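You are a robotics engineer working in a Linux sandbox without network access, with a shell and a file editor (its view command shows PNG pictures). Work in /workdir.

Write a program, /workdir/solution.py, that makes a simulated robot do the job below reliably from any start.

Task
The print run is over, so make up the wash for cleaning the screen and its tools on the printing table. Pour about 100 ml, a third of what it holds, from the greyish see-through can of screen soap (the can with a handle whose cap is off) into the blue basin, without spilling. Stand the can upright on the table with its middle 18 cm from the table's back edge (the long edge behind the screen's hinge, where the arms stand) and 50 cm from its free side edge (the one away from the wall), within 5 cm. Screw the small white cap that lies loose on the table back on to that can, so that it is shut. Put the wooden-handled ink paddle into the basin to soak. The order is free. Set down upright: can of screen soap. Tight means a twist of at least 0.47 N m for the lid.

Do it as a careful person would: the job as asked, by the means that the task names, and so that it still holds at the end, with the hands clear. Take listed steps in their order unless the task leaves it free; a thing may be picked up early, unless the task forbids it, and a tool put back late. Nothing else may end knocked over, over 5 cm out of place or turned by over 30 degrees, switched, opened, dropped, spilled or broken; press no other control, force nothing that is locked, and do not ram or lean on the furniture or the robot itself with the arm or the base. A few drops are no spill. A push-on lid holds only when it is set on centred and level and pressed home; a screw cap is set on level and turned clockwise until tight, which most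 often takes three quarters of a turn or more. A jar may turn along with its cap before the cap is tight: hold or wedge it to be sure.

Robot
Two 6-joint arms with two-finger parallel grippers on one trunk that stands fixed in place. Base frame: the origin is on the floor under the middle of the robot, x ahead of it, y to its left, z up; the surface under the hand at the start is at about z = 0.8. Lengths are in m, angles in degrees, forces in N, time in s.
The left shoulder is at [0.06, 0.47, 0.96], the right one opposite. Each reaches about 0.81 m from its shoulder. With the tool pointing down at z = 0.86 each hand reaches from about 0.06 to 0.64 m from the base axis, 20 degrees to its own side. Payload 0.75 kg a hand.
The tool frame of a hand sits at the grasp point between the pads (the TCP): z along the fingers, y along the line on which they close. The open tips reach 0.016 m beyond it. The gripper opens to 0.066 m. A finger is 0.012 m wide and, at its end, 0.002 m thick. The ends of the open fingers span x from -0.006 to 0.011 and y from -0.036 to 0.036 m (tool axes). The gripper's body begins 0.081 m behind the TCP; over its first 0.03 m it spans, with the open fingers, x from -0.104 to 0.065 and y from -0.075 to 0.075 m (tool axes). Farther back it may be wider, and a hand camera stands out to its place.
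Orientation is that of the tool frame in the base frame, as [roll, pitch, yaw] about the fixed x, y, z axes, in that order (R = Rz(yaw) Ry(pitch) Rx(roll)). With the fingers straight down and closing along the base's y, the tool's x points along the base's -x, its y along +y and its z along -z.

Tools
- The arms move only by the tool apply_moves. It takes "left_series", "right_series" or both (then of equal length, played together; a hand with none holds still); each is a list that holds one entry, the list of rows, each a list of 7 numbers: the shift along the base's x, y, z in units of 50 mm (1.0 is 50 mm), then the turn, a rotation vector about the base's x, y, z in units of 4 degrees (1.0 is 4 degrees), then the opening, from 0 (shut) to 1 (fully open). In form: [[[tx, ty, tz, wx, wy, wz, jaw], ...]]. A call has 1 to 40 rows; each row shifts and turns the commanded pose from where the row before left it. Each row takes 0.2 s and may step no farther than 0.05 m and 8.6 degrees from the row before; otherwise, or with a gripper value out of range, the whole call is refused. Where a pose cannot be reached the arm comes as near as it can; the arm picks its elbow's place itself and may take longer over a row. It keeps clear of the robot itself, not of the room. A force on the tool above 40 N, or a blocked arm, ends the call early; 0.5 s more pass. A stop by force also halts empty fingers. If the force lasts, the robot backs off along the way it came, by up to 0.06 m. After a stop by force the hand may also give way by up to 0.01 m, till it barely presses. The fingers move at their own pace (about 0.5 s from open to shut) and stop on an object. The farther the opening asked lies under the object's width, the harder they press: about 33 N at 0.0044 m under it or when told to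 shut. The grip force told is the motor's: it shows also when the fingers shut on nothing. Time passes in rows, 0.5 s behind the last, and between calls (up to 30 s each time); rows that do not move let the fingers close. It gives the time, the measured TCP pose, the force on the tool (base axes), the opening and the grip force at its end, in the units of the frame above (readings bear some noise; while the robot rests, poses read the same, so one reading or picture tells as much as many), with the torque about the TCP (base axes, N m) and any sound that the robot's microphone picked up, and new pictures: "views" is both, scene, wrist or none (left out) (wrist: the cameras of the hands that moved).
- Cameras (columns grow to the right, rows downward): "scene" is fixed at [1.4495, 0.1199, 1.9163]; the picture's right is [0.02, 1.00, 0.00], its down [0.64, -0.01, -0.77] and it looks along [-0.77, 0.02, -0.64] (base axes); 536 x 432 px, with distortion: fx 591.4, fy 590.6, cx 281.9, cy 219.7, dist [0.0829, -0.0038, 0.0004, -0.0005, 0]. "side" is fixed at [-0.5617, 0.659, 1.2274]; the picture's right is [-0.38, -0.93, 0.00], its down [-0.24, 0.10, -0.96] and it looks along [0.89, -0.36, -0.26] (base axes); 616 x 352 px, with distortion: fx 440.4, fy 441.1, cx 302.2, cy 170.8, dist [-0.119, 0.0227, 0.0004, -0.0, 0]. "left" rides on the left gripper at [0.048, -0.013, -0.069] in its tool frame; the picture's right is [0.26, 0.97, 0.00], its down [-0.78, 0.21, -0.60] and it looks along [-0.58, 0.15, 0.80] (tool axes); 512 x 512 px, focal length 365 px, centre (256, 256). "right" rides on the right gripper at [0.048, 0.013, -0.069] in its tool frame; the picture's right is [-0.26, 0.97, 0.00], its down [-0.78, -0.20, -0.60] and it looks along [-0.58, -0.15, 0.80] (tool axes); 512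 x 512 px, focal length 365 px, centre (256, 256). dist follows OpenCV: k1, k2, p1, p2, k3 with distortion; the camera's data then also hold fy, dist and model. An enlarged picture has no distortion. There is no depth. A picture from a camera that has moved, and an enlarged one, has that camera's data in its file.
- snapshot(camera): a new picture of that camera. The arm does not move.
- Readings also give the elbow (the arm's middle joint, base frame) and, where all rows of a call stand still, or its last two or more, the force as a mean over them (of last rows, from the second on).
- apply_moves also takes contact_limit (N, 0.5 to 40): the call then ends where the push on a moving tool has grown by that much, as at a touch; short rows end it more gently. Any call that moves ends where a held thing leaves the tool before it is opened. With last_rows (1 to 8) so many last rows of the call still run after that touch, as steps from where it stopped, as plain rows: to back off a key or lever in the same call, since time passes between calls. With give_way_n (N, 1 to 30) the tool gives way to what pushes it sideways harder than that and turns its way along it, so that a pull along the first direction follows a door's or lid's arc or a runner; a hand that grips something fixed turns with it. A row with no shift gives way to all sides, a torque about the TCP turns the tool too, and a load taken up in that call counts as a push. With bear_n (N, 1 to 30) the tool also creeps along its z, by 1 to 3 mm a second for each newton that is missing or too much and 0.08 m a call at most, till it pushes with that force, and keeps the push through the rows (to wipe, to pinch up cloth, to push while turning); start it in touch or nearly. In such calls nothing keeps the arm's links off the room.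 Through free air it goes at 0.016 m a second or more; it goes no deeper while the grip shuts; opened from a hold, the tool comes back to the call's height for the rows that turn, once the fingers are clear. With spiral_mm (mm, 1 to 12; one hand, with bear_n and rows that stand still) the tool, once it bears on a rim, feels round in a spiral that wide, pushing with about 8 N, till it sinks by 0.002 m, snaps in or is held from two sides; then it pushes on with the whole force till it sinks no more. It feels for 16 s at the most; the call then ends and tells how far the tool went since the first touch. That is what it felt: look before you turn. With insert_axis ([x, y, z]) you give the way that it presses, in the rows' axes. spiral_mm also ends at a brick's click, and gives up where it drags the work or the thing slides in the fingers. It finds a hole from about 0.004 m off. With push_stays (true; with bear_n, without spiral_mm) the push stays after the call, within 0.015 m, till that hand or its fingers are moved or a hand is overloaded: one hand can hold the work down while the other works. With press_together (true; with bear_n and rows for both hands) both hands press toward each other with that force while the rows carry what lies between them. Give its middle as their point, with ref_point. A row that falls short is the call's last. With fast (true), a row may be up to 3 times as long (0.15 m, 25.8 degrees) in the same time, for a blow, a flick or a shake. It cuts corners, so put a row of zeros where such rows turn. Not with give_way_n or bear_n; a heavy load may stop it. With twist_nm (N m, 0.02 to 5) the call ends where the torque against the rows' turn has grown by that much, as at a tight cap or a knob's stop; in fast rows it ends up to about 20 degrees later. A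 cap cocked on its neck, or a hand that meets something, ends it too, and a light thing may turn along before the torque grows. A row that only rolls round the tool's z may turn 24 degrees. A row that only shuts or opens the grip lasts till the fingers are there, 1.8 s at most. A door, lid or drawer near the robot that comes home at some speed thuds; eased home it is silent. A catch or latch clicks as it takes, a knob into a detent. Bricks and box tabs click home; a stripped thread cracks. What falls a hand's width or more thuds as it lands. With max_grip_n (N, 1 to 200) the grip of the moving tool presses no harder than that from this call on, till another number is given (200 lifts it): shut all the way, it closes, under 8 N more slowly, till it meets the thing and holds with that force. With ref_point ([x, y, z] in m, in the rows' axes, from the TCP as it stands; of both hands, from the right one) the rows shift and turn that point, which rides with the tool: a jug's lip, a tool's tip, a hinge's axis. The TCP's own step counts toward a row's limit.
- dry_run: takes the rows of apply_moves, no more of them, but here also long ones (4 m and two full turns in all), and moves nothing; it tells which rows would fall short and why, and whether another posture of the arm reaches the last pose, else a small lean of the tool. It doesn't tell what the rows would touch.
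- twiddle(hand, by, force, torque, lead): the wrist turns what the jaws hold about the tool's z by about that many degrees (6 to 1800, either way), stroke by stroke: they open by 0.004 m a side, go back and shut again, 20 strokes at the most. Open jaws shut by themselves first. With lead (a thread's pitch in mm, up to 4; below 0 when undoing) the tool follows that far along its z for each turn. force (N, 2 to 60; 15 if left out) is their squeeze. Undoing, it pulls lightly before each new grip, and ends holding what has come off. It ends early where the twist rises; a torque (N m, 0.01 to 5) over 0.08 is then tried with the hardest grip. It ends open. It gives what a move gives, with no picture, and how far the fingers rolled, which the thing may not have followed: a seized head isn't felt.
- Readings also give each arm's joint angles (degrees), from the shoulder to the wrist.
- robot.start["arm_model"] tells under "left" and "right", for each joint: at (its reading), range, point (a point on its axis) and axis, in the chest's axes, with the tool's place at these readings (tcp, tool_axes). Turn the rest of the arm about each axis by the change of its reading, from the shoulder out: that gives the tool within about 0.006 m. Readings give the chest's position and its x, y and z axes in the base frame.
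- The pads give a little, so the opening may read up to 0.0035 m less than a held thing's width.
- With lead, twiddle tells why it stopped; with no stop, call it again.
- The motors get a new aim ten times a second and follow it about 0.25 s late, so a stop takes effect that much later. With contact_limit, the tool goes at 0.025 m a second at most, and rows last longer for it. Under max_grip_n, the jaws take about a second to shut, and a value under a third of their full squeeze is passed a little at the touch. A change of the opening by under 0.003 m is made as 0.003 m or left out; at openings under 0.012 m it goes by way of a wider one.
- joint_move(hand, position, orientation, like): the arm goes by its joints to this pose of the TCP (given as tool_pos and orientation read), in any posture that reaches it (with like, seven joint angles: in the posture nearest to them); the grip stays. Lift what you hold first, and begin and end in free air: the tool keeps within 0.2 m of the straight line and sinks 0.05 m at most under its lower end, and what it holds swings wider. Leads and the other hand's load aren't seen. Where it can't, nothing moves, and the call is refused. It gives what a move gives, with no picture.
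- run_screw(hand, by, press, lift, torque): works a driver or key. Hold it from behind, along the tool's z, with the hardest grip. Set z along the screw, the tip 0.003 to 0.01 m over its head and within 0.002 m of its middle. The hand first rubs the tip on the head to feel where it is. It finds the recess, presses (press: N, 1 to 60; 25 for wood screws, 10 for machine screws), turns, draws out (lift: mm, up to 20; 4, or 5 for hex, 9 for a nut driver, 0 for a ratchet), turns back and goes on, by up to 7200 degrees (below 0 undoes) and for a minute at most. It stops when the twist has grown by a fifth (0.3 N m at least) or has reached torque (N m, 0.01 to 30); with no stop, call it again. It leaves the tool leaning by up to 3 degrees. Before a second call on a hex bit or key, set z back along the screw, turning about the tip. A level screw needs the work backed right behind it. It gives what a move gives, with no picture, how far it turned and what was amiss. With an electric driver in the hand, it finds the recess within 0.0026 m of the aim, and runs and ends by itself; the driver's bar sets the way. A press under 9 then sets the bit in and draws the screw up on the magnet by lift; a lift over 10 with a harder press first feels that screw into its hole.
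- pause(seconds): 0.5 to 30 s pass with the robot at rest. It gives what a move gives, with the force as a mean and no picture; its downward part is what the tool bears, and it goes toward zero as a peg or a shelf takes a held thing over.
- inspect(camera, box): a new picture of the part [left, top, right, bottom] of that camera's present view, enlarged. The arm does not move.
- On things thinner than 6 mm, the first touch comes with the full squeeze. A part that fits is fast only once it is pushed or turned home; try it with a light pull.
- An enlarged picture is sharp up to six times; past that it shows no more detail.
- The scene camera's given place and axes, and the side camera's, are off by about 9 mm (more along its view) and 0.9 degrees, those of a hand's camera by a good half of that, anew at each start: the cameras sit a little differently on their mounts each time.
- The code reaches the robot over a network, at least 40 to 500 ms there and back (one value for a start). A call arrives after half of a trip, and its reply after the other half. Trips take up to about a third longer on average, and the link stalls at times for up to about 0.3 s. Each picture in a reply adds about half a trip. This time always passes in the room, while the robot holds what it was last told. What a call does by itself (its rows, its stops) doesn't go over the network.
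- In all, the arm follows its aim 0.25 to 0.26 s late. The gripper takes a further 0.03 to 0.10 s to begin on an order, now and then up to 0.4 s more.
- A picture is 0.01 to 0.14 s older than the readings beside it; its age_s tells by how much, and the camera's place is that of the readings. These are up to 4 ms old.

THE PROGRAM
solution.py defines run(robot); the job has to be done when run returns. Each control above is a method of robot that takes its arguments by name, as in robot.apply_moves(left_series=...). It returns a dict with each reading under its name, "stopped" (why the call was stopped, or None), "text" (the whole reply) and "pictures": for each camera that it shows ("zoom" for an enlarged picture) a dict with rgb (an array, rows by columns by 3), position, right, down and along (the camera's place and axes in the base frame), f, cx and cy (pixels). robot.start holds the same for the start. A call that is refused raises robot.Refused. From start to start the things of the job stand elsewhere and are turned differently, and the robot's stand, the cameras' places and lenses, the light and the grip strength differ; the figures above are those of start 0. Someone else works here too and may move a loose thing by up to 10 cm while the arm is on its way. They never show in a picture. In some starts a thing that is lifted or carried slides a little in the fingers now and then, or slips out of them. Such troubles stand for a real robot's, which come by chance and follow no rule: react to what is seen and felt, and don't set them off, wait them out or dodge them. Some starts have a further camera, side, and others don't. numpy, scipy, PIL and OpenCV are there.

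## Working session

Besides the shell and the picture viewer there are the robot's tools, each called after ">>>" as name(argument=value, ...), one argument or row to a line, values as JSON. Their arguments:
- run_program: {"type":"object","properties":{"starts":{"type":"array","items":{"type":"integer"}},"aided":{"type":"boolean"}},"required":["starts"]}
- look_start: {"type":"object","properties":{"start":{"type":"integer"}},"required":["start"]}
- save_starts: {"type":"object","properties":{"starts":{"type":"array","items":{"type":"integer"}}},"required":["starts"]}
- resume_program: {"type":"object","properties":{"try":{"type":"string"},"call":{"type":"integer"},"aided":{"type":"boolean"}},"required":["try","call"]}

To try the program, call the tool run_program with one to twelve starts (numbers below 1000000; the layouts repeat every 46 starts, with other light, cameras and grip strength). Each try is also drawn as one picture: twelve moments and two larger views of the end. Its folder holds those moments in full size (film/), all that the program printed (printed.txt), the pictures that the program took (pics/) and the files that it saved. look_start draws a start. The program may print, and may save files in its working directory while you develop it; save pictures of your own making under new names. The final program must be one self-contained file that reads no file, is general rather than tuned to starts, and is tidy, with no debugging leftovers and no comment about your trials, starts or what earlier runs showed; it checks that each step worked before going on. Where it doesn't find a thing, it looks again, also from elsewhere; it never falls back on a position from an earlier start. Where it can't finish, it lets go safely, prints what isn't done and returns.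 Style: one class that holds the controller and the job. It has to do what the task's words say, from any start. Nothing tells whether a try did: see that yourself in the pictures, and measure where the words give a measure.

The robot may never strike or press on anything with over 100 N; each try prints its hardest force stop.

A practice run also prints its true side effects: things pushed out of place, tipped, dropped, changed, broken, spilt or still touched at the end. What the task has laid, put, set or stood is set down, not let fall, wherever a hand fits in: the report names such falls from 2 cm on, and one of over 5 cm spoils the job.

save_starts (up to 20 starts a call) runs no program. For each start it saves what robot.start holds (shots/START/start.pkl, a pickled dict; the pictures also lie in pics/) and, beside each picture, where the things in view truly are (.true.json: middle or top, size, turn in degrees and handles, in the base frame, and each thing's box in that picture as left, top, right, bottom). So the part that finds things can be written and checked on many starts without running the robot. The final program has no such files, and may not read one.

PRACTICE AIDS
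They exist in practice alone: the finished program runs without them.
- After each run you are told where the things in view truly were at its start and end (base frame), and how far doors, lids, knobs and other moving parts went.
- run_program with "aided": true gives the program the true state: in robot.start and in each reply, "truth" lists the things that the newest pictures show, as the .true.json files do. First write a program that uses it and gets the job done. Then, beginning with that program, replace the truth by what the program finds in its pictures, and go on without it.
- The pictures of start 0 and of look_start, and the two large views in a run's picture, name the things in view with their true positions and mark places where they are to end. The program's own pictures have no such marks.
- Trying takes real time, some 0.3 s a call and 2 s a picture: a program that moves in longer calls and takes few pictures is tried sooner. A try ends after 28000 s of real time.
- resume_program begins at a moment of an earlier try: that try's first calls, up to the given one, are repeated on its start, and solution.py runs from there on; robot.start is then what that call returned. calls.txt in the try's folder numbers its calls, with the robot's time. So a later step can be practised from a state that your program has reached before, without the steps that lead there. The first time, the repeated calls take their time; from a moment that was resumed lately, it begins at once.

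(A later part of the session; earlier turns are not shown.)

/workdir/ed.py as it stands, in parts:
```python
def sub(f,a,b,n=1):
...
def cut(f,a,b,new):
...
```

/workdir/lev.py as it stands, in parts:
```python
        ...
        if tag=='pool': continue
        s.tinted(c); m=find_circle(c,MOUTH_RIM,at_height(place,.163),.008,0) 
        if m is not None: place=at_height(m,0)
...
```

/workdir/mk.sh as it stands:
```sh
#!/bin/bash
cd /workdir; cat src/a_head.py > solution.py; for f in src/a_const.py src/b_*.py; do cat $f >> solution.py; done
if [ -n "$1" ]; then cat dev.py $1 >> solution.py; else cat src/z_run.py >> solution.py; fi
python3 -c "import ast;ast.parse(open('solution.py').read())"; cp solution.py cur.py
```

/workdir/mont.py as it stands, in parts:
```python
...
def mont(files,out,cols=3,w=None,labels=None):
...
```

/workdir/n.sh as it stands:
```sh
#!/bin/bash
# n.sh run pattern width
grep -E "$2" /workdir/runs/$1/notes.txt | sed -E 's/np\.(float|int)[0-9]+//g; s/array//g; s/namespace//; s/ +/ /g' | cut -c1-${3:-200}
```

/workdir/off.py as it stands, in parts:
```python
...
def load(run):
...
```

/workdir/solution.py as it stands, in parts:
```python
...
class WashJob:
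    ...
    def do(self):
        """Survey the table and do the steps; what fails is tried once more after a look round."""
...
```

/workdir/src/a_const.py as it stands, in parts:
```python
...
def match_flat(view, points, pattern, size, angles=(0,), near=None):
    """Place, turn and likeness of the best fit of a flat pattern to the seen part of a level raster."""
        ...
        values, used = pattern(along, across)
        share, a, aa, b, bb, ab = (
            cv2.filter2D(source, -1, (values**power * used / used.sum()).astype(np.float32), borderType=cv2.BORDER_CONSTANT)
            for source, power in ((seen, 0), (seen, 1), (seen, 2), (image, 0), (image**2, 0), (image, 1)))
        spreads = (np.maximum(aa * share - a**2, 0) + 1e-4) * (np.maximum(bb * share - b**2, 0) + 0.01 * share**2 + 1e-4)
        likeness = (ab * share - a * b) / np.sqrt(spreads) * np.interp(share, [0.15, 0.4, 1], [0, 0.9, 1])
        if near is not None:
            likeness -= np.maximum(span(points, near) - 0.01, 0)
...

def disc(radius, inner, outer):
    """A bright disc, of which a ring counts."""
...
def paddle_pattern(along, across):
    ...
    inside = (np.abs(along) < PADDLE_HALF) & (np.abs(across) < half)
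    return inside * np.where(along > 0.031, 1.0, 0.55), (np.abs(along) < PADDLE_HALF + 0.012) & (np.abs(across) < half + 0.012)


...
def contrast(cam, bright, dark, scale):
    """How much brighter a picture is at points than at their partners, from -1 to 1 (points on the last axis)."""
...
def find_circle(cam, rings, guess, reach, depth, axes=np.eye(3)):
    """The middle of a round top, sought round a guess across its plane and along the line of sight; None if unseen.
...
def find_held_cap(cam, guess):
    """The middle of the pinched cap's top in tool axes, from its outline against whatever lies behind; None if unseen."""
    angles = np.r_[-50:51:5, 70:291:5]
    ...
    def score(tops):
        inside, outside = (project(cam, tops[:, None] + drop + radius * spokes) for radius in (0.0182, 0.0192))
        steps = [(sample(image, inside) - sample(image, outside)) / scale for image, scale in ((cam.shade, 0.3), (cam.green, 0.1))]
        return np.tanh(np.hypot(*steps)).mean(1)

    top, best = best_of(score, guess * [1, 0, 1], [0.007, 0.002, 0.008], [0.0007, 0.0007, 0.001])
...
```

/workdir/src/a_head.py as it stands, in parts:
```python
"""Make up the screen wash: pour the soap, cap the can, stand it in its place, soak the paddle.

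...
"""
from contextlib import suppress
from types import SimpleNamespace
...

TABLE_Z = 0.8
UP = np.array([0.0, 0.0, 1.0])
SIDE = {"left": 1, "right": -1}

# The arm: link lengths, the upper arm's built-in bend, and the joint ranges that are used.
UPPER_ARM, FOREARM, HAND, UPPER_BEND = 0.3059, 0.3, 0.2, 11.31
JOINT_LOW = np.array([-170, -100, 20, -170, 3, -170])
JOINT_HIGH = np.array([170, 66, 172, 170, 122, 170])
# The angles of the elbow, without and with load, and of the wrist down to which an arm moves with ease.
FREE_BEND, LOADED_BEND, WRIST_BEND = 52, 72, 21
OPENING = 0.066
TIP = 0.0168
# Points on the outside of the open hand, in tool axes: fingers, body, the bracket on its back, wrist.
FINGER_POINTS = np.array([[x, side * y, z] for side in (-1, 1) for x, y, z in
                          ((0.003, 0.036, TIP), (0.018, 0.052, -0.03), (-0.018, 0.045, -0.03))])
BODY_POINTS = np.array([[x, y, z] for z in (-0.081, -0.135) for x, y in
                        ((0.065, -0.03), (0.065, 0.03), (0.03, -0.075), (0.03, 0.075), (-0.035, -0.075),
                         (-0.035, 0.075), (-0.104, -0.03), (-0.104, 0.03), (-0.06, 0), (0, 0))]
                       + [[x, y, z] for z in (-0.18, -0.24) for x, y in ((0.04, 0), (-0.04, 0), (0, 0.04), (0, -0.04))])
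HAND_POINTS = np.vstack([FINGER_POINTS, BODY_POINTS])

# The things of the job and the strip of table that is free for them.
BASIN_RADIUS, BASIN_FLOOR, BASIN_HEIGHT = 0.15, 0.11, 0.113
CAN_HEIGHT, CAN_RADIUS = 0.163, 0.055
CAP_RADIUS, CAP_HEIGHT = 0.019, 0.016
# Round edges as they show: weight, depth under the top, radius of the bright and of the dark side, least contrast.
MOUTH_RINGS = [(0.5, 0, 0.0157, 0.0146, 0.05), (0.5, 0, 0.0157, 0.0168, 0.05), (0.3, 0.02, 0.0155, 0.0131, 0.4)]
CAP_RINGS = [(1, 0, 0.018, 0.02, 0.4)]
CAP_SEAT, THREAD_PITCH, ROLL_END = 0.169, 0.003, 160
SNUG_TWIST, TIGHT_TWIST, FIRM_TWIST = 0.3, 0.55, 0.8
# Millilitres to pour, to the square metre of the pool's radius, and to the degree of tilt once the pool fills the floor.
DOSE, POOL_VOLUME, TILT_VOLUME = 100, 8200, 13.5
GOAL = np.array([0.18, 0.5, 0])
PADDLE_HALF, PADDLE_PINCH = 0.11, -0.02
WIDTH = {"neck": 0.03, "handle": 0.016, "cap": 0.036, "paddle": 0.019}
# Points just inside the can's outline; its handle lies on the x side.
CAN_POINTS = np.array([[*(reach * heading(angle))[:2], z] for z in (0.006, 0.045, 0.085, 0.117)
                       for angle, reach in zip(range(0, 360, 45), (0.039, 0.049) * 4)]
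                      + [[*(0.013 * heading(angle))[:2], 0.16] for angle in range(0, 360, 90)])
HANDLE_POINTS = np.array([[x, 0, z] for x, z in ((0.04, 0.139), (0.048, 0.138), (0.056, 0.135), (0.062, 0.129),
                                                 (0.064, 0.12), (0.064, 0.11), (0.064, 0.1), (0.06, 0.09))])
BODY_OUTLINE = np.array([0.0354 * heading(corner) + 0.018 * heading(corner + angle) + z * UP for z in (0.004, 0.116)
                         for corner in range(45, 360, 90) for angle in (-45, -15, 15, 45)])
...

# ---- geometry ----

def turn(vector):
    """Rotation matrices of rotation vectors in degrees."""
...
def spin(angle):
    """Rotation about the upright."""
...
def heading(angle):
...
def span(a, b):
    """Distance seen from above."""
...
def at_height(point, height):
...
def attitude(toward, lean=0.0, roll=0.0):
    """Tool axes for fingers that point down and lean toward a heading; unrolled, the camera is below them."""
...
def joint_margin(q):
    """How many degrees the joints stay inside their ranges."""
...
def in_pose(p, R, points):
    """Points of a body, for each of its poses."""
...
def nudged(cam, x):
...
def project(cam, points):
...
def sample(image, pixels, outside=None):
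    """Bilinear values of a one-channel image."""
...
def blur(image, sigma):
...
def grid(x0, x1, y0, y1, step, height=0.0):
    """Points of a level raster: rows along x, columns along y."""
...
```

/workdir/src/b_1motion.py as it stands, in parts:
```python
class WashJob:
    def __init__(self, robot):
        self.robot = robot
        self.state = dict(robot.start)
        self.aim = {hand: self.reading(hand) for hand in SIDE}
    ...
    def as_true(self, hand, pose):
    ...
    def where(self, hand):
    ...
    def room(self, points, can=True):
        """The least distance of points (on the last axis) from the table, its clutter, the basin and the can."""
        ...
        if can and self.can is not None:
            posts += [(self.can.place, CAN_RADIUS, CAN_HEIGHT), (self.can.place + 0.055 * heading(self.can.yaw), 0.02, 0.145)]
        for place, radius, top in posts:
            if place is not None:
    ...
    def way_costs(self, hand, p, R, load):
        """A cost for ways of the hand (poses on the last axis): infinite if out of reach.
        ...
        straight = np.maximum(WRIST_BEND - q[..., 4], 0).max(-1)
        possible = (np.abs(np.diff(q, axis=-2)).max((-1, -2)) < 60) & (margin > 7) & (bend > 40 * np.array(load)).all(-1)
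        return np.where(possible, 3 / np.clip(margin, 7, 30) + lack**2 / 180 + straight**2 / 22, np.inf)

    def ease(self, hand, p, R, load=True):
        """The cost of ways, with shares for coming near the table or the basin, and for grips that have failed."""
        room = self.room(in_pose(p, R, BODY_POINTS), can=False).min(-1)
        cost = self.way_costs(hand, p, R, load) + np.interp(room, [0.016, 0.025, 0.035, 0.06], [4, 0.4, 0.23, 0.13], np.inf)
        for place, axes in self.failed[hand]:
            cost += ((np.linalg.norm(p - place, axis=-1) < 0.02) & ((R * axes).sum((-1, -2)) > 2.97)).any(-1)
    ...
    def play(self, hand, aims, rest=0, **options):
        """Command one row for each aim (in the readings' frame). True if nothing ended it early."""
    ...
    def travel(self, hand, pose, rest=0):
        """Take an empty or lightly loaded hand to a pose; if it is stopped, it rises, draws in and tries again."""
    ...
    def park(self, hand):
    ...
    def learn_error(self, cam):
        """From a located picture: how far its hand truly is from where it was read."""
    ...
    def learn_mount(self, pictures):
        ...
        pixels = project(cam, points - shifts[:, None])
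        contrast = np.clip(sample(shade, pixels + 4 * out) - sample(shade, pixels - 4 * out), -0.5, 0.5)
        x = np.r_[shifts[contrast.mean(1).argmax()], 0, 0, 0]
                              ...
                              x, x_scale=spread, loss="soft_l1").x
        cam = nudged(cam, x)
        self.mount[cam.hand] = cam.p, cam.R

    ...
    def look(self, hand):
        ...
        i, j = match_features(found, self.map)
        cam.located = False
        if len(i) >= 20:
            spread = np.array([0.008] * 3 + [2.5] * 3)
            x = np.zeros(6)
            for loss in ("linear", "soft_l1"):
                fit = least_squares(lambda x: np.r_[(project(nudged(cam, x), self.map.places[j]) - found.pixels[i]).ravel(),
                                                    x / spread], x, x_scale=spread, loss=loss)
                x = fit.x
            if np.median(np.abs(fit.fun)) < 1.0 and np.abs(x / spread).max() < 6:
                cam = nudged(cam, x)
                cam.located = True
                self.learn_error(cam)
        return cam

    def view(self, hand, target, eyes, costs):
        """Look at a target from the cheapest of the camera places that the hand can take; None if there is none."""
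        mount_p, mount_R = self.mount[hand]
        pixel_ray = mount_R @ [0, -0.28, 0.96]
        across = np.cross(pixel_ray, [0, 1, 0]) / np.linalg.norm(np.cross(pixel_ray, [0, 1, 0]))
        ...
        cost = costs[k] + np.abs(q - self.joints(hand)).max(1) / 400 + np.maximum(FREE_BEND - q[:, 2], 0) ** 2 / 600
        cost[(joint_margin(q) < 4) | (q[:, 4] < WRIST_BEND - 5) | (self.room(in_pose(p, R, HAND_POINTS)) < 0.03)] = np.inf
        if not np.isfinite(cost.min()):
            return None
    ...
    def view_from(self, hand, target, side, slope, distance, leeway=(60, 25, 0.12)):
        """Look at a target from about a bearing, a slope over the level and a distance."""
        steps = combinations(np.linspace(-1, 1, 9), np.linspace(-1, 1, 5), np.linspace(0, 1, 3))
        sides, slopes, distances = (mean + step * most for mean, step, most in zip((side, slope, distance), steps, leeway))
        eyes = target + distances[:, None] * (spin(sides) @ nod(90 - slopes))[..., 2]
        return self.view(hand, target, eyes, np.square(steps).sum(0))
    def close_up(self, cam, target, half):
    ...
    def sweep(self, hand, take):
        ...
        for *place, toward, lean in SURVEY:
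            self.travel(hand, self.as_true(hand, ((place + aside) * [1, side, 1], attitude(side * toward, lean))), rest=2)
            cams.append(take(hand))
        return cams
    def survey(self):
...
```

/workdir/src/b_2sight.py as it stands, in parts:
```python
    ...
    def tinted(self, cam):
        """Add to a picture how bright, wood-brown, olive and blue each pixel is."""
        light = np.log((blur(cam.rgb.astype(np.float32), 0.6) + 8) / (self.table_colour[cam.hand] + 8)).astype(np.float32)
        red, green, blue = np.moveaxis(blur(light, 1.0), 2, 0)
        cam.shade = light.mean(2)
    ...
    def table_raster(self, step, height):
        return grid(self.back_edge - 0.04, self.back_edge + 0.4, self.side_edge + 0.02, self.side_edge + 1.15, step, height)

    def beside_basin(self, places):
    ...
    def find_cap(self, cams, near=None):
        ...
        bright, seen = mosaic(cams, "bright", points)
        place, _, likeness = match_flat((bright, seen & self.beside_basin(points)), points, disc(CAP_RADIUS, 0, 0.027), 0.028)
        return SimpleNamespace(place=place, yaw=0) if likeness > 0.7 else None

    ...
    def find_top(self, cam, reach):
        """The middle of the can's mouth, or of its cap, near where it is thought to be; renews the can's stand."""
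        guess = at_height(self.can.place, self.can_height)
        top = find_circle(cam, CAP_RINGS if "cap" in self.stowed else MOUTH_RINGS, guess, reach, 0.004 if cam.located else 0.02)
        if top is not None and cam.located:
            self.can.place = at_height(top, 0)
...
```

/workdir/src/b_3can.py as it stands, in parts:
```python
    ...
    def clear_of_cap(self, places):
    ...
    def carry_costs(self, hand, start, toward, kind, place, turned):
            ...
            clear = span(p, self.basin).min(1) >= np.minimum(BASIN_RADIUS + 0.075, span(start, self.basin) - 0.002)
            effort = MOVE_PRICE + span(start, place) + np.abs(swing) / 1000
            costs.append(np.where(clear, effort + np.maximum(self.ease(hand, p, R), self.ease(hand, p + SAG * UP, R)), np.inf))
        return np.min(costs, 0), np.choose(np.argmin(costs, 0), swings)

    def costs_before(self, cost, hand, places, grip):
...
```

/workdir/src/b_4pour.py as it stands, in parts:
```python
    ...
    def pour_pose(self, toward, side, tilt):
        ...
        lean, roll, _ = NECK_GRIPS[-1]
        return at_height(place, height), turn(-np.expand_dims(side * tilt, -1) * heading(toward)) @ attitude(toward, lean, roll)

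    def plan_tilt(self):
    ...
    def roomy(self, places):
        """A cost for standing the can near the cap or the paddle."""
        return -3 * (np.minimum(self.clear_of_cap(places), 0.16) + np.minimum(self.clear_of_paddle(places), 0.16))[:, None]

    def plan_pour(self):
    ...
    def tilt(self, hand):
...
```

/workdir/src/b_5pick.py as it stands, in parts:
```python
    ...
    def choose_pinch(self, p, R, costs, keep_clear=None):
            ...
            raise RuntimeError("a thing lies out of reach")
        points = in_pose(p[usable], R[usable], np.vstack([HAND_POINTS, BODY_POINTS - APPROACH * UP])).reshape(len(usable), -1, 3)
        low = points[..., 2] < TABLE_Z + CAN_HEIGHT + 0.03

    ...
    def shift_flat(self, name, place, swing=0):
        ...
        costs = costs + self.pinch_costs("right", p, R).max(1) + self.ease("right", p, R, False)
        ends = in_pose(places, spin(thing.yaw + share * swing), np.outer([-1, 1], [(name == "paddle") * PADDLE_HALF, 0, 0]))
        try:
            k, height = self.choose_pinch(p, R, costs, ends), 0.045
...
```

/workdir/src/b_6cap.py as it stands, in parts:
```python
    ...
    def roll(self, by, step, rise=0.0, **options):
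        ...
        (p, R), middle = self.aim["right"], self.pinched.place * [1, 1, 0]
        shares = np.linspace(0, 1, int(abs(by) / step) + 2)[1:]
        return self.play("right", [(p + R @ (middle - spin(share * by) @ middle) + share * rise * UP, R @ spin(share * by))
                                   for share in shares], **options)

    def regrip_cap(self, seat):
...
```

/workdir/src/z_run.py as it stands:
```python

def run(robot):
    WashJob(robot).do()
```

```bash
cd /workdir && PYTHONPATH=. python3 - <<'E'
from ed import *
cut('a_head.py','"""Make up the screen wash','from contextlib','''"""Make up the screen wash: pour the soap, soak the paddle, cap the can and stand it in its place.

The arms' readings are off by millimetres and degrees, so the hand cameras are located on the
speckled table top, and all poses are planned in the frame of that map. Lengths in m, angles in degrees.
"""
''')
cut('a_head.py','TABLE_Z = 0.8','# ---- geometry ----','''UP = np.array([0.0, 0.0, 1.0])
SIDE = {"left": 1, "right": -1}
TURNS = np.arange(0, 360, 15)

# The arm: link lengths, the upper arm's built-in bend, and the joint ranges that are used.
UPPER_ARM, FOREARM, HAND, UPPER_BEND = 0.3059, 0.3, 0.2, 11.31
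JOINT_LOW = np.array([-170, -100, 20, -170, 3, -170])
JOINT_HIGH = np.array([170, 66, 172, 170, 122, 170])
ROLL_END = 160
# The angles of the elbow, without and with load, and of the wrist down to which an arm moves with ease.
FREE_BEND, LOADED_BEND, WRIST_BEND = 52, 72, 21

# The hand in tool axes: the fingertips' corners, and the point between the pads that holds flat things.
OPENING, TIP = 0.066, 0.0168
TIP_CORNERS = np.array([[x, 0, TIP] for x in (-0.002, 0.008)])
PINCH = np.array([0.003, 0, 0.011])
# Points on the outside of the open hand: fingers; body, the bracket on its back and wrist.
FINGER_POINTS = np.array([[x, side * y, z] for side in (-1, 1) for x, y, z in
                          ((0.003, 0.036, TIP), (0.018, 0.052, -0.03), (-0.018, 0.045, -0.03))])
BODY_POINTS = np.array([[x, y, z] for z in (-0.081, -0.135) for x, y in
                        ((0.065, -0.03), (0.065, 0.03), (0.03, -0.075), (0.03, 0.075), (-0.035, -0.075),
                         (-0.035, 0.075), (-0.104, -0.03), (-0.104, 0.03), (-0.06, 0), (0, 0))]
                       + [[x, y, z] for z in (-0.18, -0.24) for x, y in ((0.04, 0), (-0.04, 0), (0, 0.04), (0, -0.04))])
HAND_POINTS = np.vstack([FINGER_POINTS, BODY_POINTS])

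# The table's height, the front of the arms' platform, and the depth of the strip that is free for the job.
TABLE_Z, PLATFORM_EDGE, FREE_DEPTH = 0.8, 0.22, 0.29
# Places from which the left hand looks over the table (x, y, z, heading, lean); the right one mirrors them.
SURVEY = [(0.26, 0.36, 1.16, -10, -11), (0.28, 0.125, 1.115, -15, -7), (0.39, 0.16, 1.06, -30, -6),
          (0.45, 0.30, 1.08, -75, -5)]
SURVEY_SHIFTS = np.array([[0, 0, 0], [-0.015, 0.02, -0.02], [0.02, 0.04, -0.015]])

# The sizes of the things, and their widths where they are gripped.
BASIN_RADIUS, BASIN_FLOOR, BASIN_HEIGHT = 0.15, 0.11, 0.113
CAN_HEIGHT, CAN_RADIUS = 0.163, 0.055
CAP_RADIUS, CAP_HEIGHT, CAP_SEAT, THREAD_PITCH = 0.019, 0.016, 0.169, 0.003
PADDLE_HALF, PADDLE_PINCH = 0.11, -0.02
WIDTH = {"neck": 0.03, "handle": 0.016, "cap": 0.036, "paddle": 0.019}
# The can, its handle on the x side: points just inside it, along its handle, and on its body's outline.
CAN_POINTS = np.array([[reach * np.cos(angle), reach * np.sin(angle), z] for z in (0.006, 0.045, 0.085, 0.117)
                       for angle, reach in zip(np.radians(TURNS[::3]), (0.039, 0.049) * 4)]
                      + [[x, y, 0.16] for x, y in ((0.013, 0), (0, 0.013), (-0.013, 0), (0, -0.013))])
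HANDLE_POINTS = np.array([[x, 0, z] for x, z in ((0.04, 0.139), (0.048, 0.138), (0.056, 0.135), (0.062, 0.129),
                                                 (0.064, 0.12), (0.064, 0.11), (0.064, 0.1), (0.06, 0.09))])
CAN_OUTLINE = np.array([[x * (0.025 + 0.018 * np.cos(angle)), y * (0.025 + 0.018 * np.sin(angle)), z]
                        for x in (-1, 1) for y in (-1, 1) for z in (0.004, 0.116)
                        for angle in np.radians([0, 30, 60, 90])])
# Round edges as they show: weight, depth under the top, radius of the bright and of the dark side, least contrast.
MOUTH_RINGS = [(0.5, 0, 0.0157, 0.0146, 0.05), (0.5, 0, 0.0157, 0.0168, 0.05), (0.3, 0.02, 0.0155, 0.0131, 0.4)]
CAP_RINGS = [(1, 0, 0.018, 0.02, 0.4)]

# Grips on the can's neck, all closing along a level line: lean, roll, height of the TCP. The last is for pouring.
NECK_GRIPS = np.array([(0, 180, 0.161), (20, 0, 0.161), (20, 180, 0.161), (40, 180, 0.16), (60, 180, 0.157),
                       (75, 180, 0.154)])
# The height at which the can is carried, the arm's sag under it, and the length of a pinch's straight approach.
LIFT, SAG, APPROACH = 0.04, 0.035, 0.11
# What one more move of the can costs in a plan.
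MOVE_PRICE = 0.5

# The can's place, from the corner of the table's back edge and free side edge.
GOAL = np.array([0.18, 0.5, 0])
# Millilitres: to pour, to the square metre of the pool's radius, and to the degree of the can's tilt.
DOSE, POOL_VOLUME, TILT_VOLUME = 100, 8200, 13.5
# Twists in N m: where the cap begins to bind, where it counts as tight, and where turning ends.
SNUG_TWIST, TIGHT_TWIST, FIRM_TWIST = 0.3, 0.55, 0.8


''')
sub('b_2sight.py','BODY_OUTLINE','CAN_OUTLINE')
sub('a_const.py','''        share, a, aa, b, bb, ab = (
            cv2.filter2D(source, -1, (values**power * used / used.sum()).astype(np.float32), borderType=cv2.BORDER_CONSTANT)
            for source, power in ((seen, 0), (seen, 1), (seen, 2), (image, 0), (image**2, 0), (image, 1)))
        spreads = (np.maximum(aa * share - a**2, 0) + 1e-4) * (np.maximum(bb * share - b**2, 0) + 0.01 * share**2 + 1e-4)
        likeness = (ab * share - a * b) / np.sqrt(spreads) * np.interp(share, [0.15, 0.4, 1], [0, 0.9, 1])
''','''        kernels = [(values**power * used / used.sum()).astype(np.float32) for power in range(3)]
        share, a, aa, b, bb, ab = (
            cv2.filter2D(source, -1, kernels[power], borderType=cv2.BORDER_CONSTANT)
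            for source, power in ((seen, 0), (seen, 1), (seen, 2), (image, 0), (image**2, 0), (image, 1)))
        spread_a = np.maximum(aa * share - a**2, 0) + 1e-4
        spread_b = np.maximum(bb * share - b**2, 0) + 0.01 * share**2 + 1e-4
        likeness = (ab * share - a * b) / np.sqrt(spread_a * spread_b) * np.interp(share, [0.15, 0.4, 1], [0, 0.9, 1])
''')
sub('a_const.py','''    return inside * np.where(along > 0.031, 1.0, 0.55), (np.abs(along) < PADDLE_HALF + 0.012) & (np.abs(across) < half + 0.012)
''','''    used = (np.abs(along) < PADDLE_HALF + 0.012) & (np.abs(across) < half + 0.012)
    return inside * np.where(along > 0.031, 1.0, 0.55), used
''')
sub('a_const.py','''from its outline against whatever lies behind; None if unseen."""''','''from its outline against the background; None if unseen."""''')
sub('a_const.py','''        steps = [(sample(image, inside) - sample(image, outside)) / scale for image, scale in ((cam.shade, 0.3), (cam.green, 0.1))]
''','''        steps = [(sample(image, inside) - sample(image, outside)) / scale
                 for image, scale in ((cam.shade, 0.3), (cam.green, 0.1))]
''')
f='b_1motion.py'
sub(f,'''class WashJob:
''','''class WashJob:
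    """The controller of both arms, what it knows of the table, and the steps of the job."""

''')
sub(f,'''            posts += [(self.can.place, CAN_RADIUS, CAN_HEIGHT), (self.can.place + 0.055 * heading(self.can.yaw), 0.02, 0.145)]
''','''            handle = self.can.place + 0.055 * heading(self.can.yaw)
            posts += [(self.can.place, CAN_RADIUS, CAN_HEIGHT), (handle, 0.02, 0.145)]
''')
sub(f,'''        possible = (np.abs(np.diff(q, axis=-2)).max((-1, -2)) < 60) & (margin > 7) & (bend > 40 * np.array(load)).all(-1)
''','''        smooth = np.abs(np.diff(q, axis=-2)).max((-1, -2)) < 60
        possible = smooth & (margin > 7) & (bend > 40 * np.array(load)).all(-1)
''')
sub(f,'''        cost = self.way_costs(hand, p, R, load) + np.interp(room, [0.016, 0.025, 0.035, 0.06], [4, 0.4, 0.23, 0.13], np.inf)
''','''        cramped = np.interp(room, [0.016, 0.025, 0.035, 0.06], [4, 0.4, 0.23, 0.13], np.inf)
        cost = self.way_costs(hand, p, R, load) + cramped
''')
cut(f,'        contrast = np.clip(sample(shade, pixels + 4','        cam = nudged(cam, x)\n        self.mount','''        sharpness = np.clip(sample(shade, pixels + 4 * out) - sample(shade, pixels - 4 * out), -0.5, 0.5)
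        x, spread = np.r_[shifts[sharpness.mean(1).argmax()], 0, 0, 0], np.array([0.005] * 3 + [0.3] * 3)

        def misses(x, edge, sure):
            return np.r_[2 * sure * ((project(nudged(cam, x), points) - edge) * out).sum(1), x / spread]

        for reach in (9, 5, 3):
            steps = np.arange(-reach, reach + 0.1, 0.25)
            probes = project(nudged(cam, x), points)[:, None] + out[:, None] * steps[:, None]
            rise = sample(shade, probes + 0.7 * out[:, None]) - sample(shade, probes - 0.7 * out[:, None])
            edge, sure = probes[np.arange(len(points)), rise.argmax(1)], rise.max(1) > 0.1
            x = least_squares(misses, x, x_scale=spread, loss="soft_l1", args=(edge, sure)).x
''')
cut(f,'        cam.located = False\n','    def view(','''        spread = np.array([0.008] * 3 + [2.5] * 3)

        def misses(x):
            return np.r_[(project(nudged(cam, x), self.map.places[j]) - found.pixels[i]).ravel(), x / spread]

        cam.located = False
        if len(i) >= 20:
            rough = least_squares(misses, np.zeros(6), x_scale=spread)
            fit = least_squares(misses, rough.x, x_scale=spread, loss="soft_l1")
            if np.median(np.abs(fit.fun)) < 1.0 and np.abs(fit.x / spread).max() < 6:
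                cam = nudged(cam, fit.x)
                cam.located = True
                self.learn_error(cam)
        return cam

''')
sub(f,'''        cost[(joint_margin(q) < 4) | (q[:, 4] < WRIST_BEND - 5) | (self.room(in_pose(p, R, HAND_POINTS)) < 0.03)] = np.inf
''','''        cost[(joint_margin(q) < 4) | (q[:, 4] < WRIST_BEND - 5)] = np.inf
        cost[self.room(in_pose(p, R, HAND_POINTS)) < 0.03] = np.inf
''')
sub(f,'''        sides, slopes, distances = (mean + step * most for mean, step, most in zip((side, slope, distance), steps, leeway))
''','''        sides, slopes, distances = (np.column_stack(steps) * leeway + [side, slope, distance]).T
''')
sub(f,'''            self.travel(hand, self.as_true(hand, ((place + aside) * [1, side, 1], attitude(side * toward, lean))), rest=2)
''','''            pose = (place + aside) * [1, side, 1], attitude(side * toward, lean)
            self.travel(hand, self.as_true(hand, pose), rest=2)
''')
f='b_2sight.py'
sub(f,'''        light = np.log((blur(cam.rgb.astype(np.float32), 0.6) + 8) / (self.table_colour[cam.hand] + 8)).astype(np.float32)
''','''        colour = blur(cam.rgb.astype(np.float32), 0.6)
        light = np.log((colour + 8) / (self.table_colour[cam.hand] + 8)).astype(np.float32)
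''')
sub(f,'''        return grid(self.back_edge - 0.04, self.back_edge + 0.4, self.side_edge + 0.02, self.side_edge + 1.15, step, height)
''','''        x, y = self.back_edge, self.side_edge
        return grid(x - 0.04, x + 0.4, y + 0.02, y + 1.15, step, height)
''')
sub(f,'''        place, _, likeness = match_flat((bright, seen & self.beside_basin(points)), points, disc(CAP_RADIUS, 0, 0.027), 0.028)
''','''        seen &= self.beside_basin(points)
        place, _, likeness = match_flat((bright, seen), points, disc(CAP_RADIUS, 0, 0.027), 0.028)
''')
sub(f,'''        guess = at_height(self.can.place, self.can_height)
        top = find_circle(cam, CAP_RINGS if "cap" in self.stowed else MOUTH_RINGS, guess, reach, 0.004 if cam.located else 0.02)
''','''        rings = CAP_RINGS if "cap" in self.stowed else MOUTH_RINGS
        top = find_circle(cam, rings, at_height(self.can.place, self.can_height), reach, 0.004 if cam.located else 0.02)
''')
sub('b_3can.py','''            effort = MOVE_PRICE + span(start, place) + np.abs(swing) / 1000
            costs.append(np.where(clear, effort + np.maximum(self.ease(hand, p, R), self.ease(hand, p + SAG * UP, R)), np.inf))
''','''            effort = MOVE_PRICE + span(start, place) + np.abs(swing) / 1000
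            strain = np.maximum(self.ease(hand, p, R), self.ease(hand, p + SAG * UP, R))
            costs.append(np.where(clear, effort + strain, np.inf))
''')
sub('b_4pour.py','''        return at_height(place, height), turn(-np.expand_dims(side * tilt, -1) * heading(toward)) @ attitude(toward, lean, roll)
''','''        tipped = turn(-np.expand_dims(side * tilt, -1) * heading(toward))
        return at_height(place, height), tipped @ attitude(toward, lean, roll)
''')
sub('b_4pour.py','''        return -3 * (np.minimum(self.clear_of_cap(places), 0.16) + np.minimum(self.clear_of_paddle(places), 0.16))[:, None]
''','''        return -3 * np.minimum([self.clear_of_cap(places), self.clear_of_paddle(places)], 0.16).sum(0)[:, None]
''')
sub('b_5pick.py','''        points = in_pose(p[usable], R[usable], np.vstack([HAND_POINTS, BODY_POINTS - APPROACH * UP])).reshape(len(usable), -1, 3)
''','''        swept = np.vstack([HAND_POINTS, BODY_POINTS - APPROACH * UP])
        points = in_pose(p[usable], R[usable], swept).reshape(len(usable), -1, 3)
''')
sub('b_5pick.py','''        ends = in_pose(places, spin(thing.yaw + share * swing), np.outer([-1, 1], [(name == "paddle") * PADDLE_HALF, 0, 0]))
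''','''        half = (name == "paddle") * PADDLE_HALF
        ends = in_pose(places, spin(thing.yaw + share * swing), np.outer([-1, 1], [half, 0, 0]))
''')
sub('b_6cap.py','''        shares = np.linspace(0, 1, int(abs(by) / step) + 2)[1:]
        return self.play("right", [(p + R @ (middle - spin(share * by) @ middle) + share * rise * UP, R @ spin(share * by))
                                   for share in shares], **options)
''','''        aims = [(p + R @ (middle - spin(share * by) @ middle) + share * rise * UP, R @ spin(share * by))
                for share in np.linspace(0, 1, int(abs(by) / step) + 2)[1:]]
        return self.play("right", aims, **options)
''')
open('src/z_run.py','w').write('''
def run(robot):
    WashJob(robot).do()
''')
E
./mk.sh; grep -n '.\{121,\}' solution.py; wc solution.py; python3 - <<'E'
import solution as a, sol_before_tidy as b, numpy as np
for k in vars(b):
    if k.isupper():
        x,y=getattr(a,k,None),getattr(b,k)
        if x is None: print('missing',k); continue
        if isinstance(y,dict): assert x==y
        elif not np.allclose(x,y): print('differs',k)
print(np.abs(np.sort(a.CAN_OUTLINE,0)-np.sort(b.BODY_OUTLINE,0)).max())
E
```

```text
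 1649  9979 83202 solution.py
missing BODY_OUTLINE
3.1580054003790825e-05
```

```bash
cd /workdir && cat off.py | head -30; cat > e17.py <<'E'
def experiment(s):
    s.survey(); s.zs=[]; s.plan_pour(); s.park('left')
    def level(tag):
        t=at_height(s.can.place,0.05)
        for side in(-165,-120,-75):
            c=s.view_from('right',t,side,22,0.2,(20,10,0.12))
            if c is not None: s.zs.append((tag,s.can.place.copy(),s.can.yaw,c,s.close_up(c,t,0.07)))
        s.park('right')
    level('full'); s.pour(); s.park('left'); level('after')
    print(round(s.poured))
E
./mk.sh e17.py
```

```text
import pickle,sys,numpy as np,time,glob
from cur import *
from mont import mont
def load(run):
    L=pickle.load(open(run+'/log.pkl','rb'))
    s=WashJob.__new__(WashJob); s.table_colour={}; s.scores={}; vars(s).update(L['vars'])
    T={}
    for k,c in L['cams']:
        if hasattr(c,'png'):
            c.rgb=cv2.imdecode(c.png,1); own=WashJob.masked(placed(c,*s.mount[c.hand])); c.clear=own.clear
    for r in [L['start']]+[r for n,a,r in L['log'][:21]]:
        for x in r.get('truth',[]): T.setdefault(x['name'].split()[-1],x)
    return s,L,T
```

>>> run_program(
  starts=[86,87,88,90,26,74],
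  aided=true,
)

```text
start 86: the program ran to its end; ended at 240 s after 154 calls; force stops 0; side effects: none; picture: runs/029_start86/film.png
truly, at the start (base frame, m): can of screen soap middle [0.496, 0.102, 0.881], turned 130.0 degrees; blue basin middle [0.403, 0.369, 0.856], turned 94.0 degrees; back strip of the printing table top [0.395, 0.18, 0.8], turned 90.0 degrees; ink paddle middle [0.295, 0.035, 0.806], turned 89.0 degrees
truly, at the end (base frame, m): can of screen soap middle [0.373, 0.035, 0.881], turned -172.0 degrees; blue basin middle [0.403, 0.369, 0.856], turned 94.0 degrees; back strip of the printing table top [0.395, 0.18, 0.8], turned 90.0 degrees; ink paddle middle [0.295, 0.035, 0.806], turned 89.0 degrees
98

start 87: the program ran to its end; ended at 239 s after 131 calls; force stops 0; side effects: none; picture: runs/029_start87/film.png
truly, at the start (base frame, m): can of screen soap middle [0.453, 0.066, 0.881], turned 43.0 degrees; blue basin middle [0.382, 0.412, 0.856], turned -87.0 degrees; back strip of the printing table top [0.395, 0.18, 0.8], turned 90.0 degrees; ink paddle middle [0.33, 0.05, 0.806], turned 90.0 degrees; lid middle [0.42, -0.06, 0.808], turned 90.0 degrees
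truly, at the end (base frame, m): can of screen soap middle [0.473, 0.038, 0.881], turned -2.0 degrees; blue basin middle [0.382, 0.412, 0.856], turned -87.0 degrees; back strip of the printing table top [0.395, 0.18, 0.8], turned 90.0 degrees; ink paddle middle [0.33, 0.05, 0.806], turned 90.0 degrees; roll of grey tape middle [0.572, -0.3, 0.812], turned 90.0 degrees
97

start 88: the program ran to its end; ended at 227 s after 135 calls; force stops 0; side effects: none; picture: runs/029_start88/film.png
truly, at the start (base frame, m): can of screen soap middle [0.551, 0.117, 0.881], turned -84.0 degrees; blue basin middle [0.449, 0.41, 0.856], turned 14.0 degrees; back strip of the printing table top [0.445, 0.18, 0.8], turned 90.0 degrees; ink paddle middle [0.337, 0.005, 0.806], turned 91.0 degrees
truly, at the end (base frame, m): can of screen soap middle [0.467, 0.038, 0.881], turned -97.0 degrees; blue basin middle [0.449, 0.41, 0.856], turned 14.0 degrees; back strip of the printing table top [0.445, 0.18, 0.8], turned 90.0 degrees; ink paddle middle [0.337, 0.005, 0.806], turned 91.0 degrees
104

start 90: the program ran to its end; ended at 352 s after 222 calls; force stops 0; side effects: none; picture: runs/029_start90/film.png
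truly, at the start (base frame, m): can of screen soap middle [0.519, 0.16, 0.881], turned -102.0 degrees; blue basin middle [0.393, 0.436, 0.856], turned -171.0 degrees; back strip of the printing table top [0.395, 0.23, 0.8], turned 90.0 degrees; ink paddle middle [0.314, 0.049, 0.806], turned -71.0 degrees
truly, at the end (base frame, m): can of screen soap middle [0.51, 0.08, 0.881], turned -97.0 degrees; blue basin middle [0.393, 0.436, 0.856], turned -171.0 degrees; back strip of the printing table top [0.395, 0.23, 0.8], turned 90.0 degrees; ink paddle middle [0.314, 0.049, 0.806], turned -71.0 degrees
103

start 26: the program ran to its end; ended at 184 s after 104 calls; force stops 0; side effects: none; picture: runs/029_start26/film.png
truly, at the start (base frame, m): can of screen soap middle [0.48, 0.044, 0.881], turned -29.0 degrees; blue basin middle [0.398, 0.462, 0.856], turned -172.0 degrees; back strip of the printing table top [0.395, 0.18, 0.8], turned 90.0 degrees; ink paddle middle [0.348, -0.059, 0.806], turned -89.0 degrees
truly, at the end (base frame, m): can of screen soap middle [0.476, 0.042, 0.881], turned -30.0 degrees; blue basin middle [0.398, 0.462, 0.856], turned -172.0 degrees; back strip of the printing table top [0.395, 0.18, 0.8], turned 90.0 degrees; ink paddle middle [0.348, -0.059, 0.806], turned -89.0 degrees
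98

start 74: the program ran to its end; ended at 276 s after 151 calls; force stops 0; side effects: none; picture: runs/029_start74/film.png
truly, at the start (base frame, m): can of screen soap middle [0.532, 0.117, 0.881], turned 51.0 degrees; blue basin middle [0.458, 0.376, 0.856], turned 89.0 degrees; back strip of the printing table top [0.445, 0.18, 0.8], turned 90.0 degrees; ink paddle middle [0.334, 0.036, 0.806], turned 91.0 degrees; lid middle [0.47, -0.06, 0.808], turned 90.0 degrees
truly, at the end (base frame, m): can of screen soap middle [0.588, 0.029, 0.881], turned -6.0 degrees; blue basin middle [0.458, 0.376, 0.856], turned 89.0 degrees; back strip of the printing table top [0.445, 0.18, 0.8], turned 90.0 degrees; ink paddle middle [0.334, 0.036, 0.806], turned 91.0 degrees
96
```

```bash
cd /workdir && sed -i 's/m=find_circle(c,MOUTH_RIM,at_height(place,.163),.008,0)/m=None/; s/s.tinted(c); m=/m=/' lev.py && python3 lev.py 'runs/029*' | awk '{k=$1" "$2; a[k]=a[k]" "$8"("$9"/"$10")"} END{for(k in a) print k,a[k]}' | sort
```

```text
029_start26 after  40.1(0.23/-0.11) 41.1(-0.13/-0.15) 40.3(0.18/-0.14)
029_start26 full  57.7(0.22/-0.08) 45.1(-0.13/-0.15) 57.6(0.12/-0.09)
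029_start74 after  62.7(-0.08/-0.11) 40.5(0.13/-0.10) 40.4(0.01/-0.11)
029_start74 full  58.4(0.26/-0.04) 58.6(0.05/-0.10) 57.7(0.05/-0.10)
029_start86 after  37.7(0.15/-0.09) 38.2(0.33/-0.11) 38.3(0.15/-0.10)
029_start86 full  57.5(0.11/-0.10) 58.0(0.37/-0.11) 58.1(0.13/-0.09)
029_start87 after  36.7(0.28/-0.08) 37.4(0.00/-0.10) 27.1(-0.17/-0.17)
029_start87 full  58.1(0.25/-0.11) 58.1(0.03/-0.14) 23.1(-0.15/-0.15)
029_start88 after  40.4(0.02/-0.14) 40.7(0.38/-0.07) 40.7(0.28/-0.06)
029_start88 full  58.8(0.00/-0.12) 58.8(0.38/-0.06) 58.4(0.41/-0.07)
029_start90 after  36.5(-0.02/-0.16) 36.7(0.25/-0.11) 36.7(0.28/-0.10)
029_start90 full  57.6(0.02/-0.19) 58.2(0.27/-0.12) 58.4(0.29/-0.11)
```

View /workdir/v/a.png

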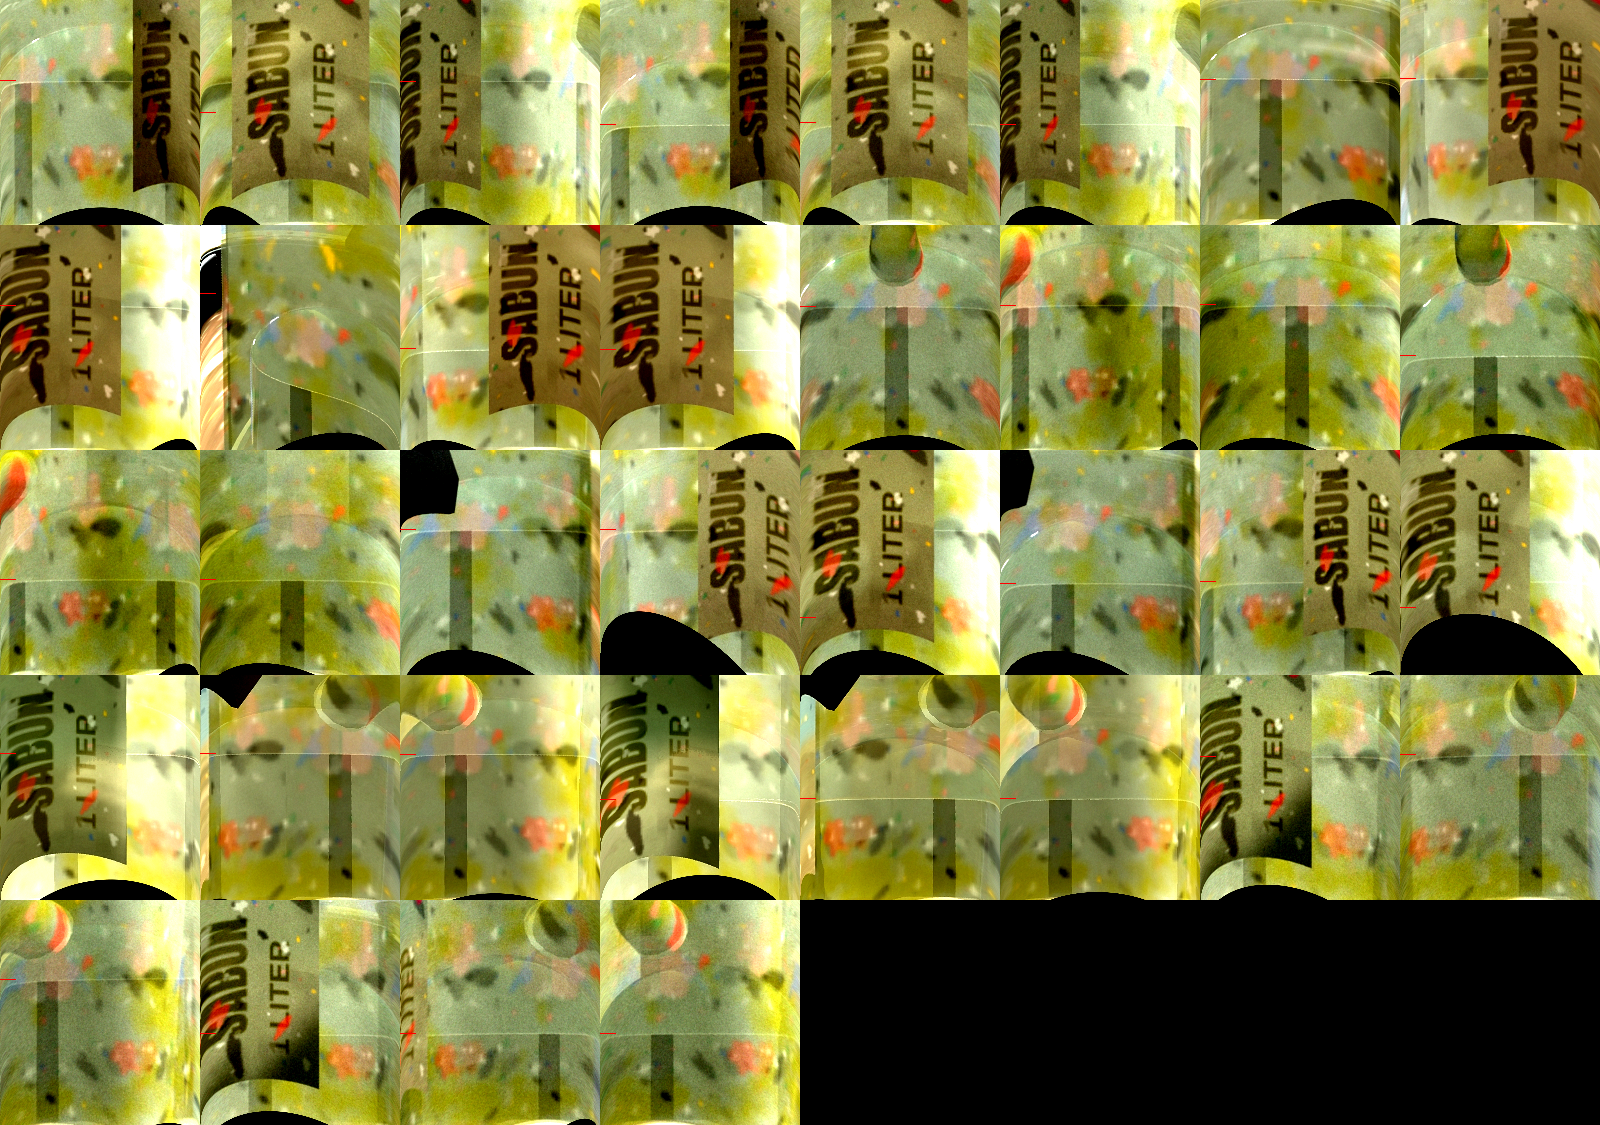

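```bash
cd /workdir && for r in 26 74 88 86 87 90; do echo $r; ./n.sh 029_start$r 'pool|slide|LOOKR|!' 80 | sed -E 's/\[([0-9]+) ([0-9]+)\]/\2s/; s/pool//' | tr '\n' ';'; echo; done; sed -n '1,200p' runs/029_start87/calls.txt | sed -n '85,125p' | cut -c1-150
```

```text
26
75s slide 0.0012 0.86 0.0293;92s slide 0.0012 0.82 0.029;100s  74.0 73 0 0.0287;100s  76.3 75 0 0.0287;102s  78.0 77 0 0.0287;102s  80.3 79 0 0.0287;104s  81.9 81 0 0.0287;104s  83.9 83 0 0.0287;106s  86.2 85 0 0.0287;106s  87.9 87 0 0.0287;108s  90.3 89 0 0.0287;114s  91.8 91 37 0.0287;120s  94.4 93 76 0.0287;126s  96.0 95 98 0.0287;
74
164s slide -0.0 0.75 0.0292;181s slide -0.0011 0.65 0.029;190s  74.3 74 0 0.029;191s  76.4 76 0 0.029;193s  78.4 78 0 0.029;194s  80.1 80 0 0.029;196s  82.2 82 0 0.029;197s  84.5 84 0 0.029;199s  86.2 86 0 0.029;200s  88.3 88 0 0.029;207s  90.1 90 29 0.029;214s  92.1 92 65 0.029;221s  94.5 94 96 0.029;
88
116s slide -0.0029 0.69 0.0297;132s slide -0.0023 0.78 0.029;139s  74.0 71 0 0.029;140s  76.0 73 0 0.029;141s  78.2 75 0 0.029;142s  79.8 77 0 0.029;144s  81.8 79 0 0.029;144s  83.9 81 0 0.029;146s  85.8 83 0 0.029;147s  87.9 85 0 0.029;148s  90.0 87 0 0.029;149s  92.0 89 0 0.029;155s  94.1 91 45 0.029;161s  96.1 93 80 0.029;167s  97.9 95 104 0.029;
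86
138s slide -0.0021 0.72 0.0304;154s slide -0.0011 0.7 0.0301;161s  74.5 76 0 0.0301;162s  76.4 78 0 0.0301;163s  78.4 80 0 0.0301;164s  80.5 82 0 0.0301;165s  82.6 84 0 0.0301;166s  84.3 86 0 0.0301;167s  86.4 88 0 0.0301;173s  88.6 90 27 0.0301;179s  90.3 92 45 0.0301;185s  92.6 94 68 0.0298;192s  94.8 96 98 0.0298;
87
121s slide -0.0035 0.81 0.0304;138s slide -0.0047 0.83 0.0304;146s  74.6 69 0 0.0299;147s  76.7 71 0 0.0299;148s  78.5 73 0 0.0299;149s  80.9 75 0 0.0299;151s  82.4 77 0 0.0299;152s  84.7 79 0 0.0299;153s  86.7 81 0 0.0299;154s  88.5 83 0 0.0299;155s  90.5 85 0 0.0299;156s  92.8 87 0 0.0299;163s  94.6 89 27 0.0299;169s  96.5 91 46 0.0299;176s  98.5 93 66 0.0299;182s  100.7 95 97 0.0299;
90
109s slide -0.0006 0.74 0.0294;115s ! apply_moves stopped in row 5 (left hand): the held thing left the too;117s LOOKROUND;192s slide -0.0006 0.77 0.0292;208s slide 0.0051 0.84 0.0283;240s slide -0.0006 0.78 0.0292;256s slide -0.0006 0.77 0.0292;262s  74.6 72 0 0.029;263s  76.9 75 0 0.029;264s  78.7 76 0 0.029;265s  80.9 79 0 0.029;266s  82.6 80 0 0.029;267s  84.6 82 0 0.029;268s  86.4 84 0 0.029;269s  88.5 86 0 0.029;270s  90.7 89 0 0.029;276s  92.5 90 23 0.029;282s  94.7 92 59 0.029;288s  96.7 95 82 0.029;294s  98.3 96 103 0.029;
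85 151.7 s apply_moves
86 151.8 s inspect
87 153.0 s apply_moves
88 153.1 s inspect
89 154.1 s apply_moves
90 154.2 s inspect
91 155.4 s apply_moves
92 155.5 s inspect
93 156.5 s apply_moves
94 156.7 s inspect
95 157.6 s apply_moves
96 157.8 s inspect
97 163.0 s pause
98 163.1 s inspect
99 164.3 s apply_moves
100 169.4 s pause
101 169.6 s inspect
102 170.8 s apply_moves
103 175.9 s pause
104 176.1 s inspect
105 177.0 s apply_moves
106 182.2 s pause
107 182.3 s inspect
108 187.3 s apply_moves
109 191.9 s apply_moves
110 194.4 s apply_moves
111 197.2 s apply_moves
112 199.5 s apply_moves
113 201.2 s apply_moves
114 201.4 s snapshot
115 202.7 s apply_moves
116 204.9 s apply_moves
117 206.6 s apply_moves
118 209.2 s apply_moves
119 210.4 s apply_moves
120 210.6 s snapshot
121 216.4 s apply_moves
122 223.8 s apply_moves
123 224.0 s snapshot
124 224.4 s inspect
125 228.2 s apply_moves
```

```bash
cd /workdir && ls runs/029_start87/pics | tr '\n' ' ' | cut -c1-1500; python3 - <<'E'
import glob,cv2,pickle
from mont import mont
ims=[];lab=[]
for r in (87,86,90,88):
    L=pickle.load(open('runs/029_start%d/log.pkl'%r,'rb'))['log']
    ks=[k for k,(n,a,x) in enumerate(L,1) if n=='inspect' and L[k-2][0]=='pause']
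    for k in ([ks[0]-2]*(4-len(ks))+ks):
        f=glob.glob('runs/029_start%d/pics/%03d_*.png'%(r,k))+glob.glob('runs/029_start%d/pics/%03d_*.jpg'%(r,k))
        if f: ims.append(cv2.imread(f[0])); lab.append('%d:%d'%(r,k))
print(lab); mont(ims,'v/a.png',4,400,lab)
E
```

```text
000_left.json 000_left.png 000_right.json 000_right.png 000_scene.json 000_scene.png 000_side.json 000_side.png 004_left.json 004_left.png 007_left.json 007_left.png 009_left.json 009_left.png 011_left.json 011_left.png 015_right.json 015_right.png 017_right.json 017_right.png 020_right.json 020_right.png 022_right.json 022_right.png 026_left.json 026_left.png 029_left.json 029_left.png 031_left.json 031_left.png 034_left.json 034_left.png 043_left.json 043_left.png 050_left.json 050_left.png 055_right.json 055_right.png 056_zoom.json 056_zoom.png 058_right.json 058_right.png 059_zoom.json 059_zoom.png 062_right.json 062_right.png 063_zoom.json 063_zoom.png 067_left.json 067_left.png 069_left.json 069_left.png 071_left.json 071_left.png 078_left.json 078_left.png 087_right.json 087_right.png 088_left.json 088_left.png 093_zoom.json 093_zoom.png 095_zoom.json 095_zoom.png 097_zoom.json 097_zoom.png 100_zoom.json 100_zoom.png 102_zoom.json 102_zoom.png 104_zoom.json 104_zoom.png 106_zoom.json 106_zoom.png 108_zoom.json 108_zoom.png 110_zoom.json 110_zoom.png 112_zoom.json 112_zoom.png 115_zoom.json 115_zoom.png 117_zoom.json 117_zoom.png 121_zoom.json 121_zoom.png 124_zoom.json 124_zoom.png 128_zoom.json 128_zoom.png 136_left.json 136_left.png 143_left.json 143_left.png 147_right.json 147_right.png 148_zoom.json 148_zoom.png 151_right.json 151_right.png 152_zoom.json 152_zoom.png 154_right.json 154_right.png 155_zoom.json 155_zoom.png 
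['87:104', '86:121', '86:127', '86:130', '90:195', '88:103', '88:105', '88:108']
```

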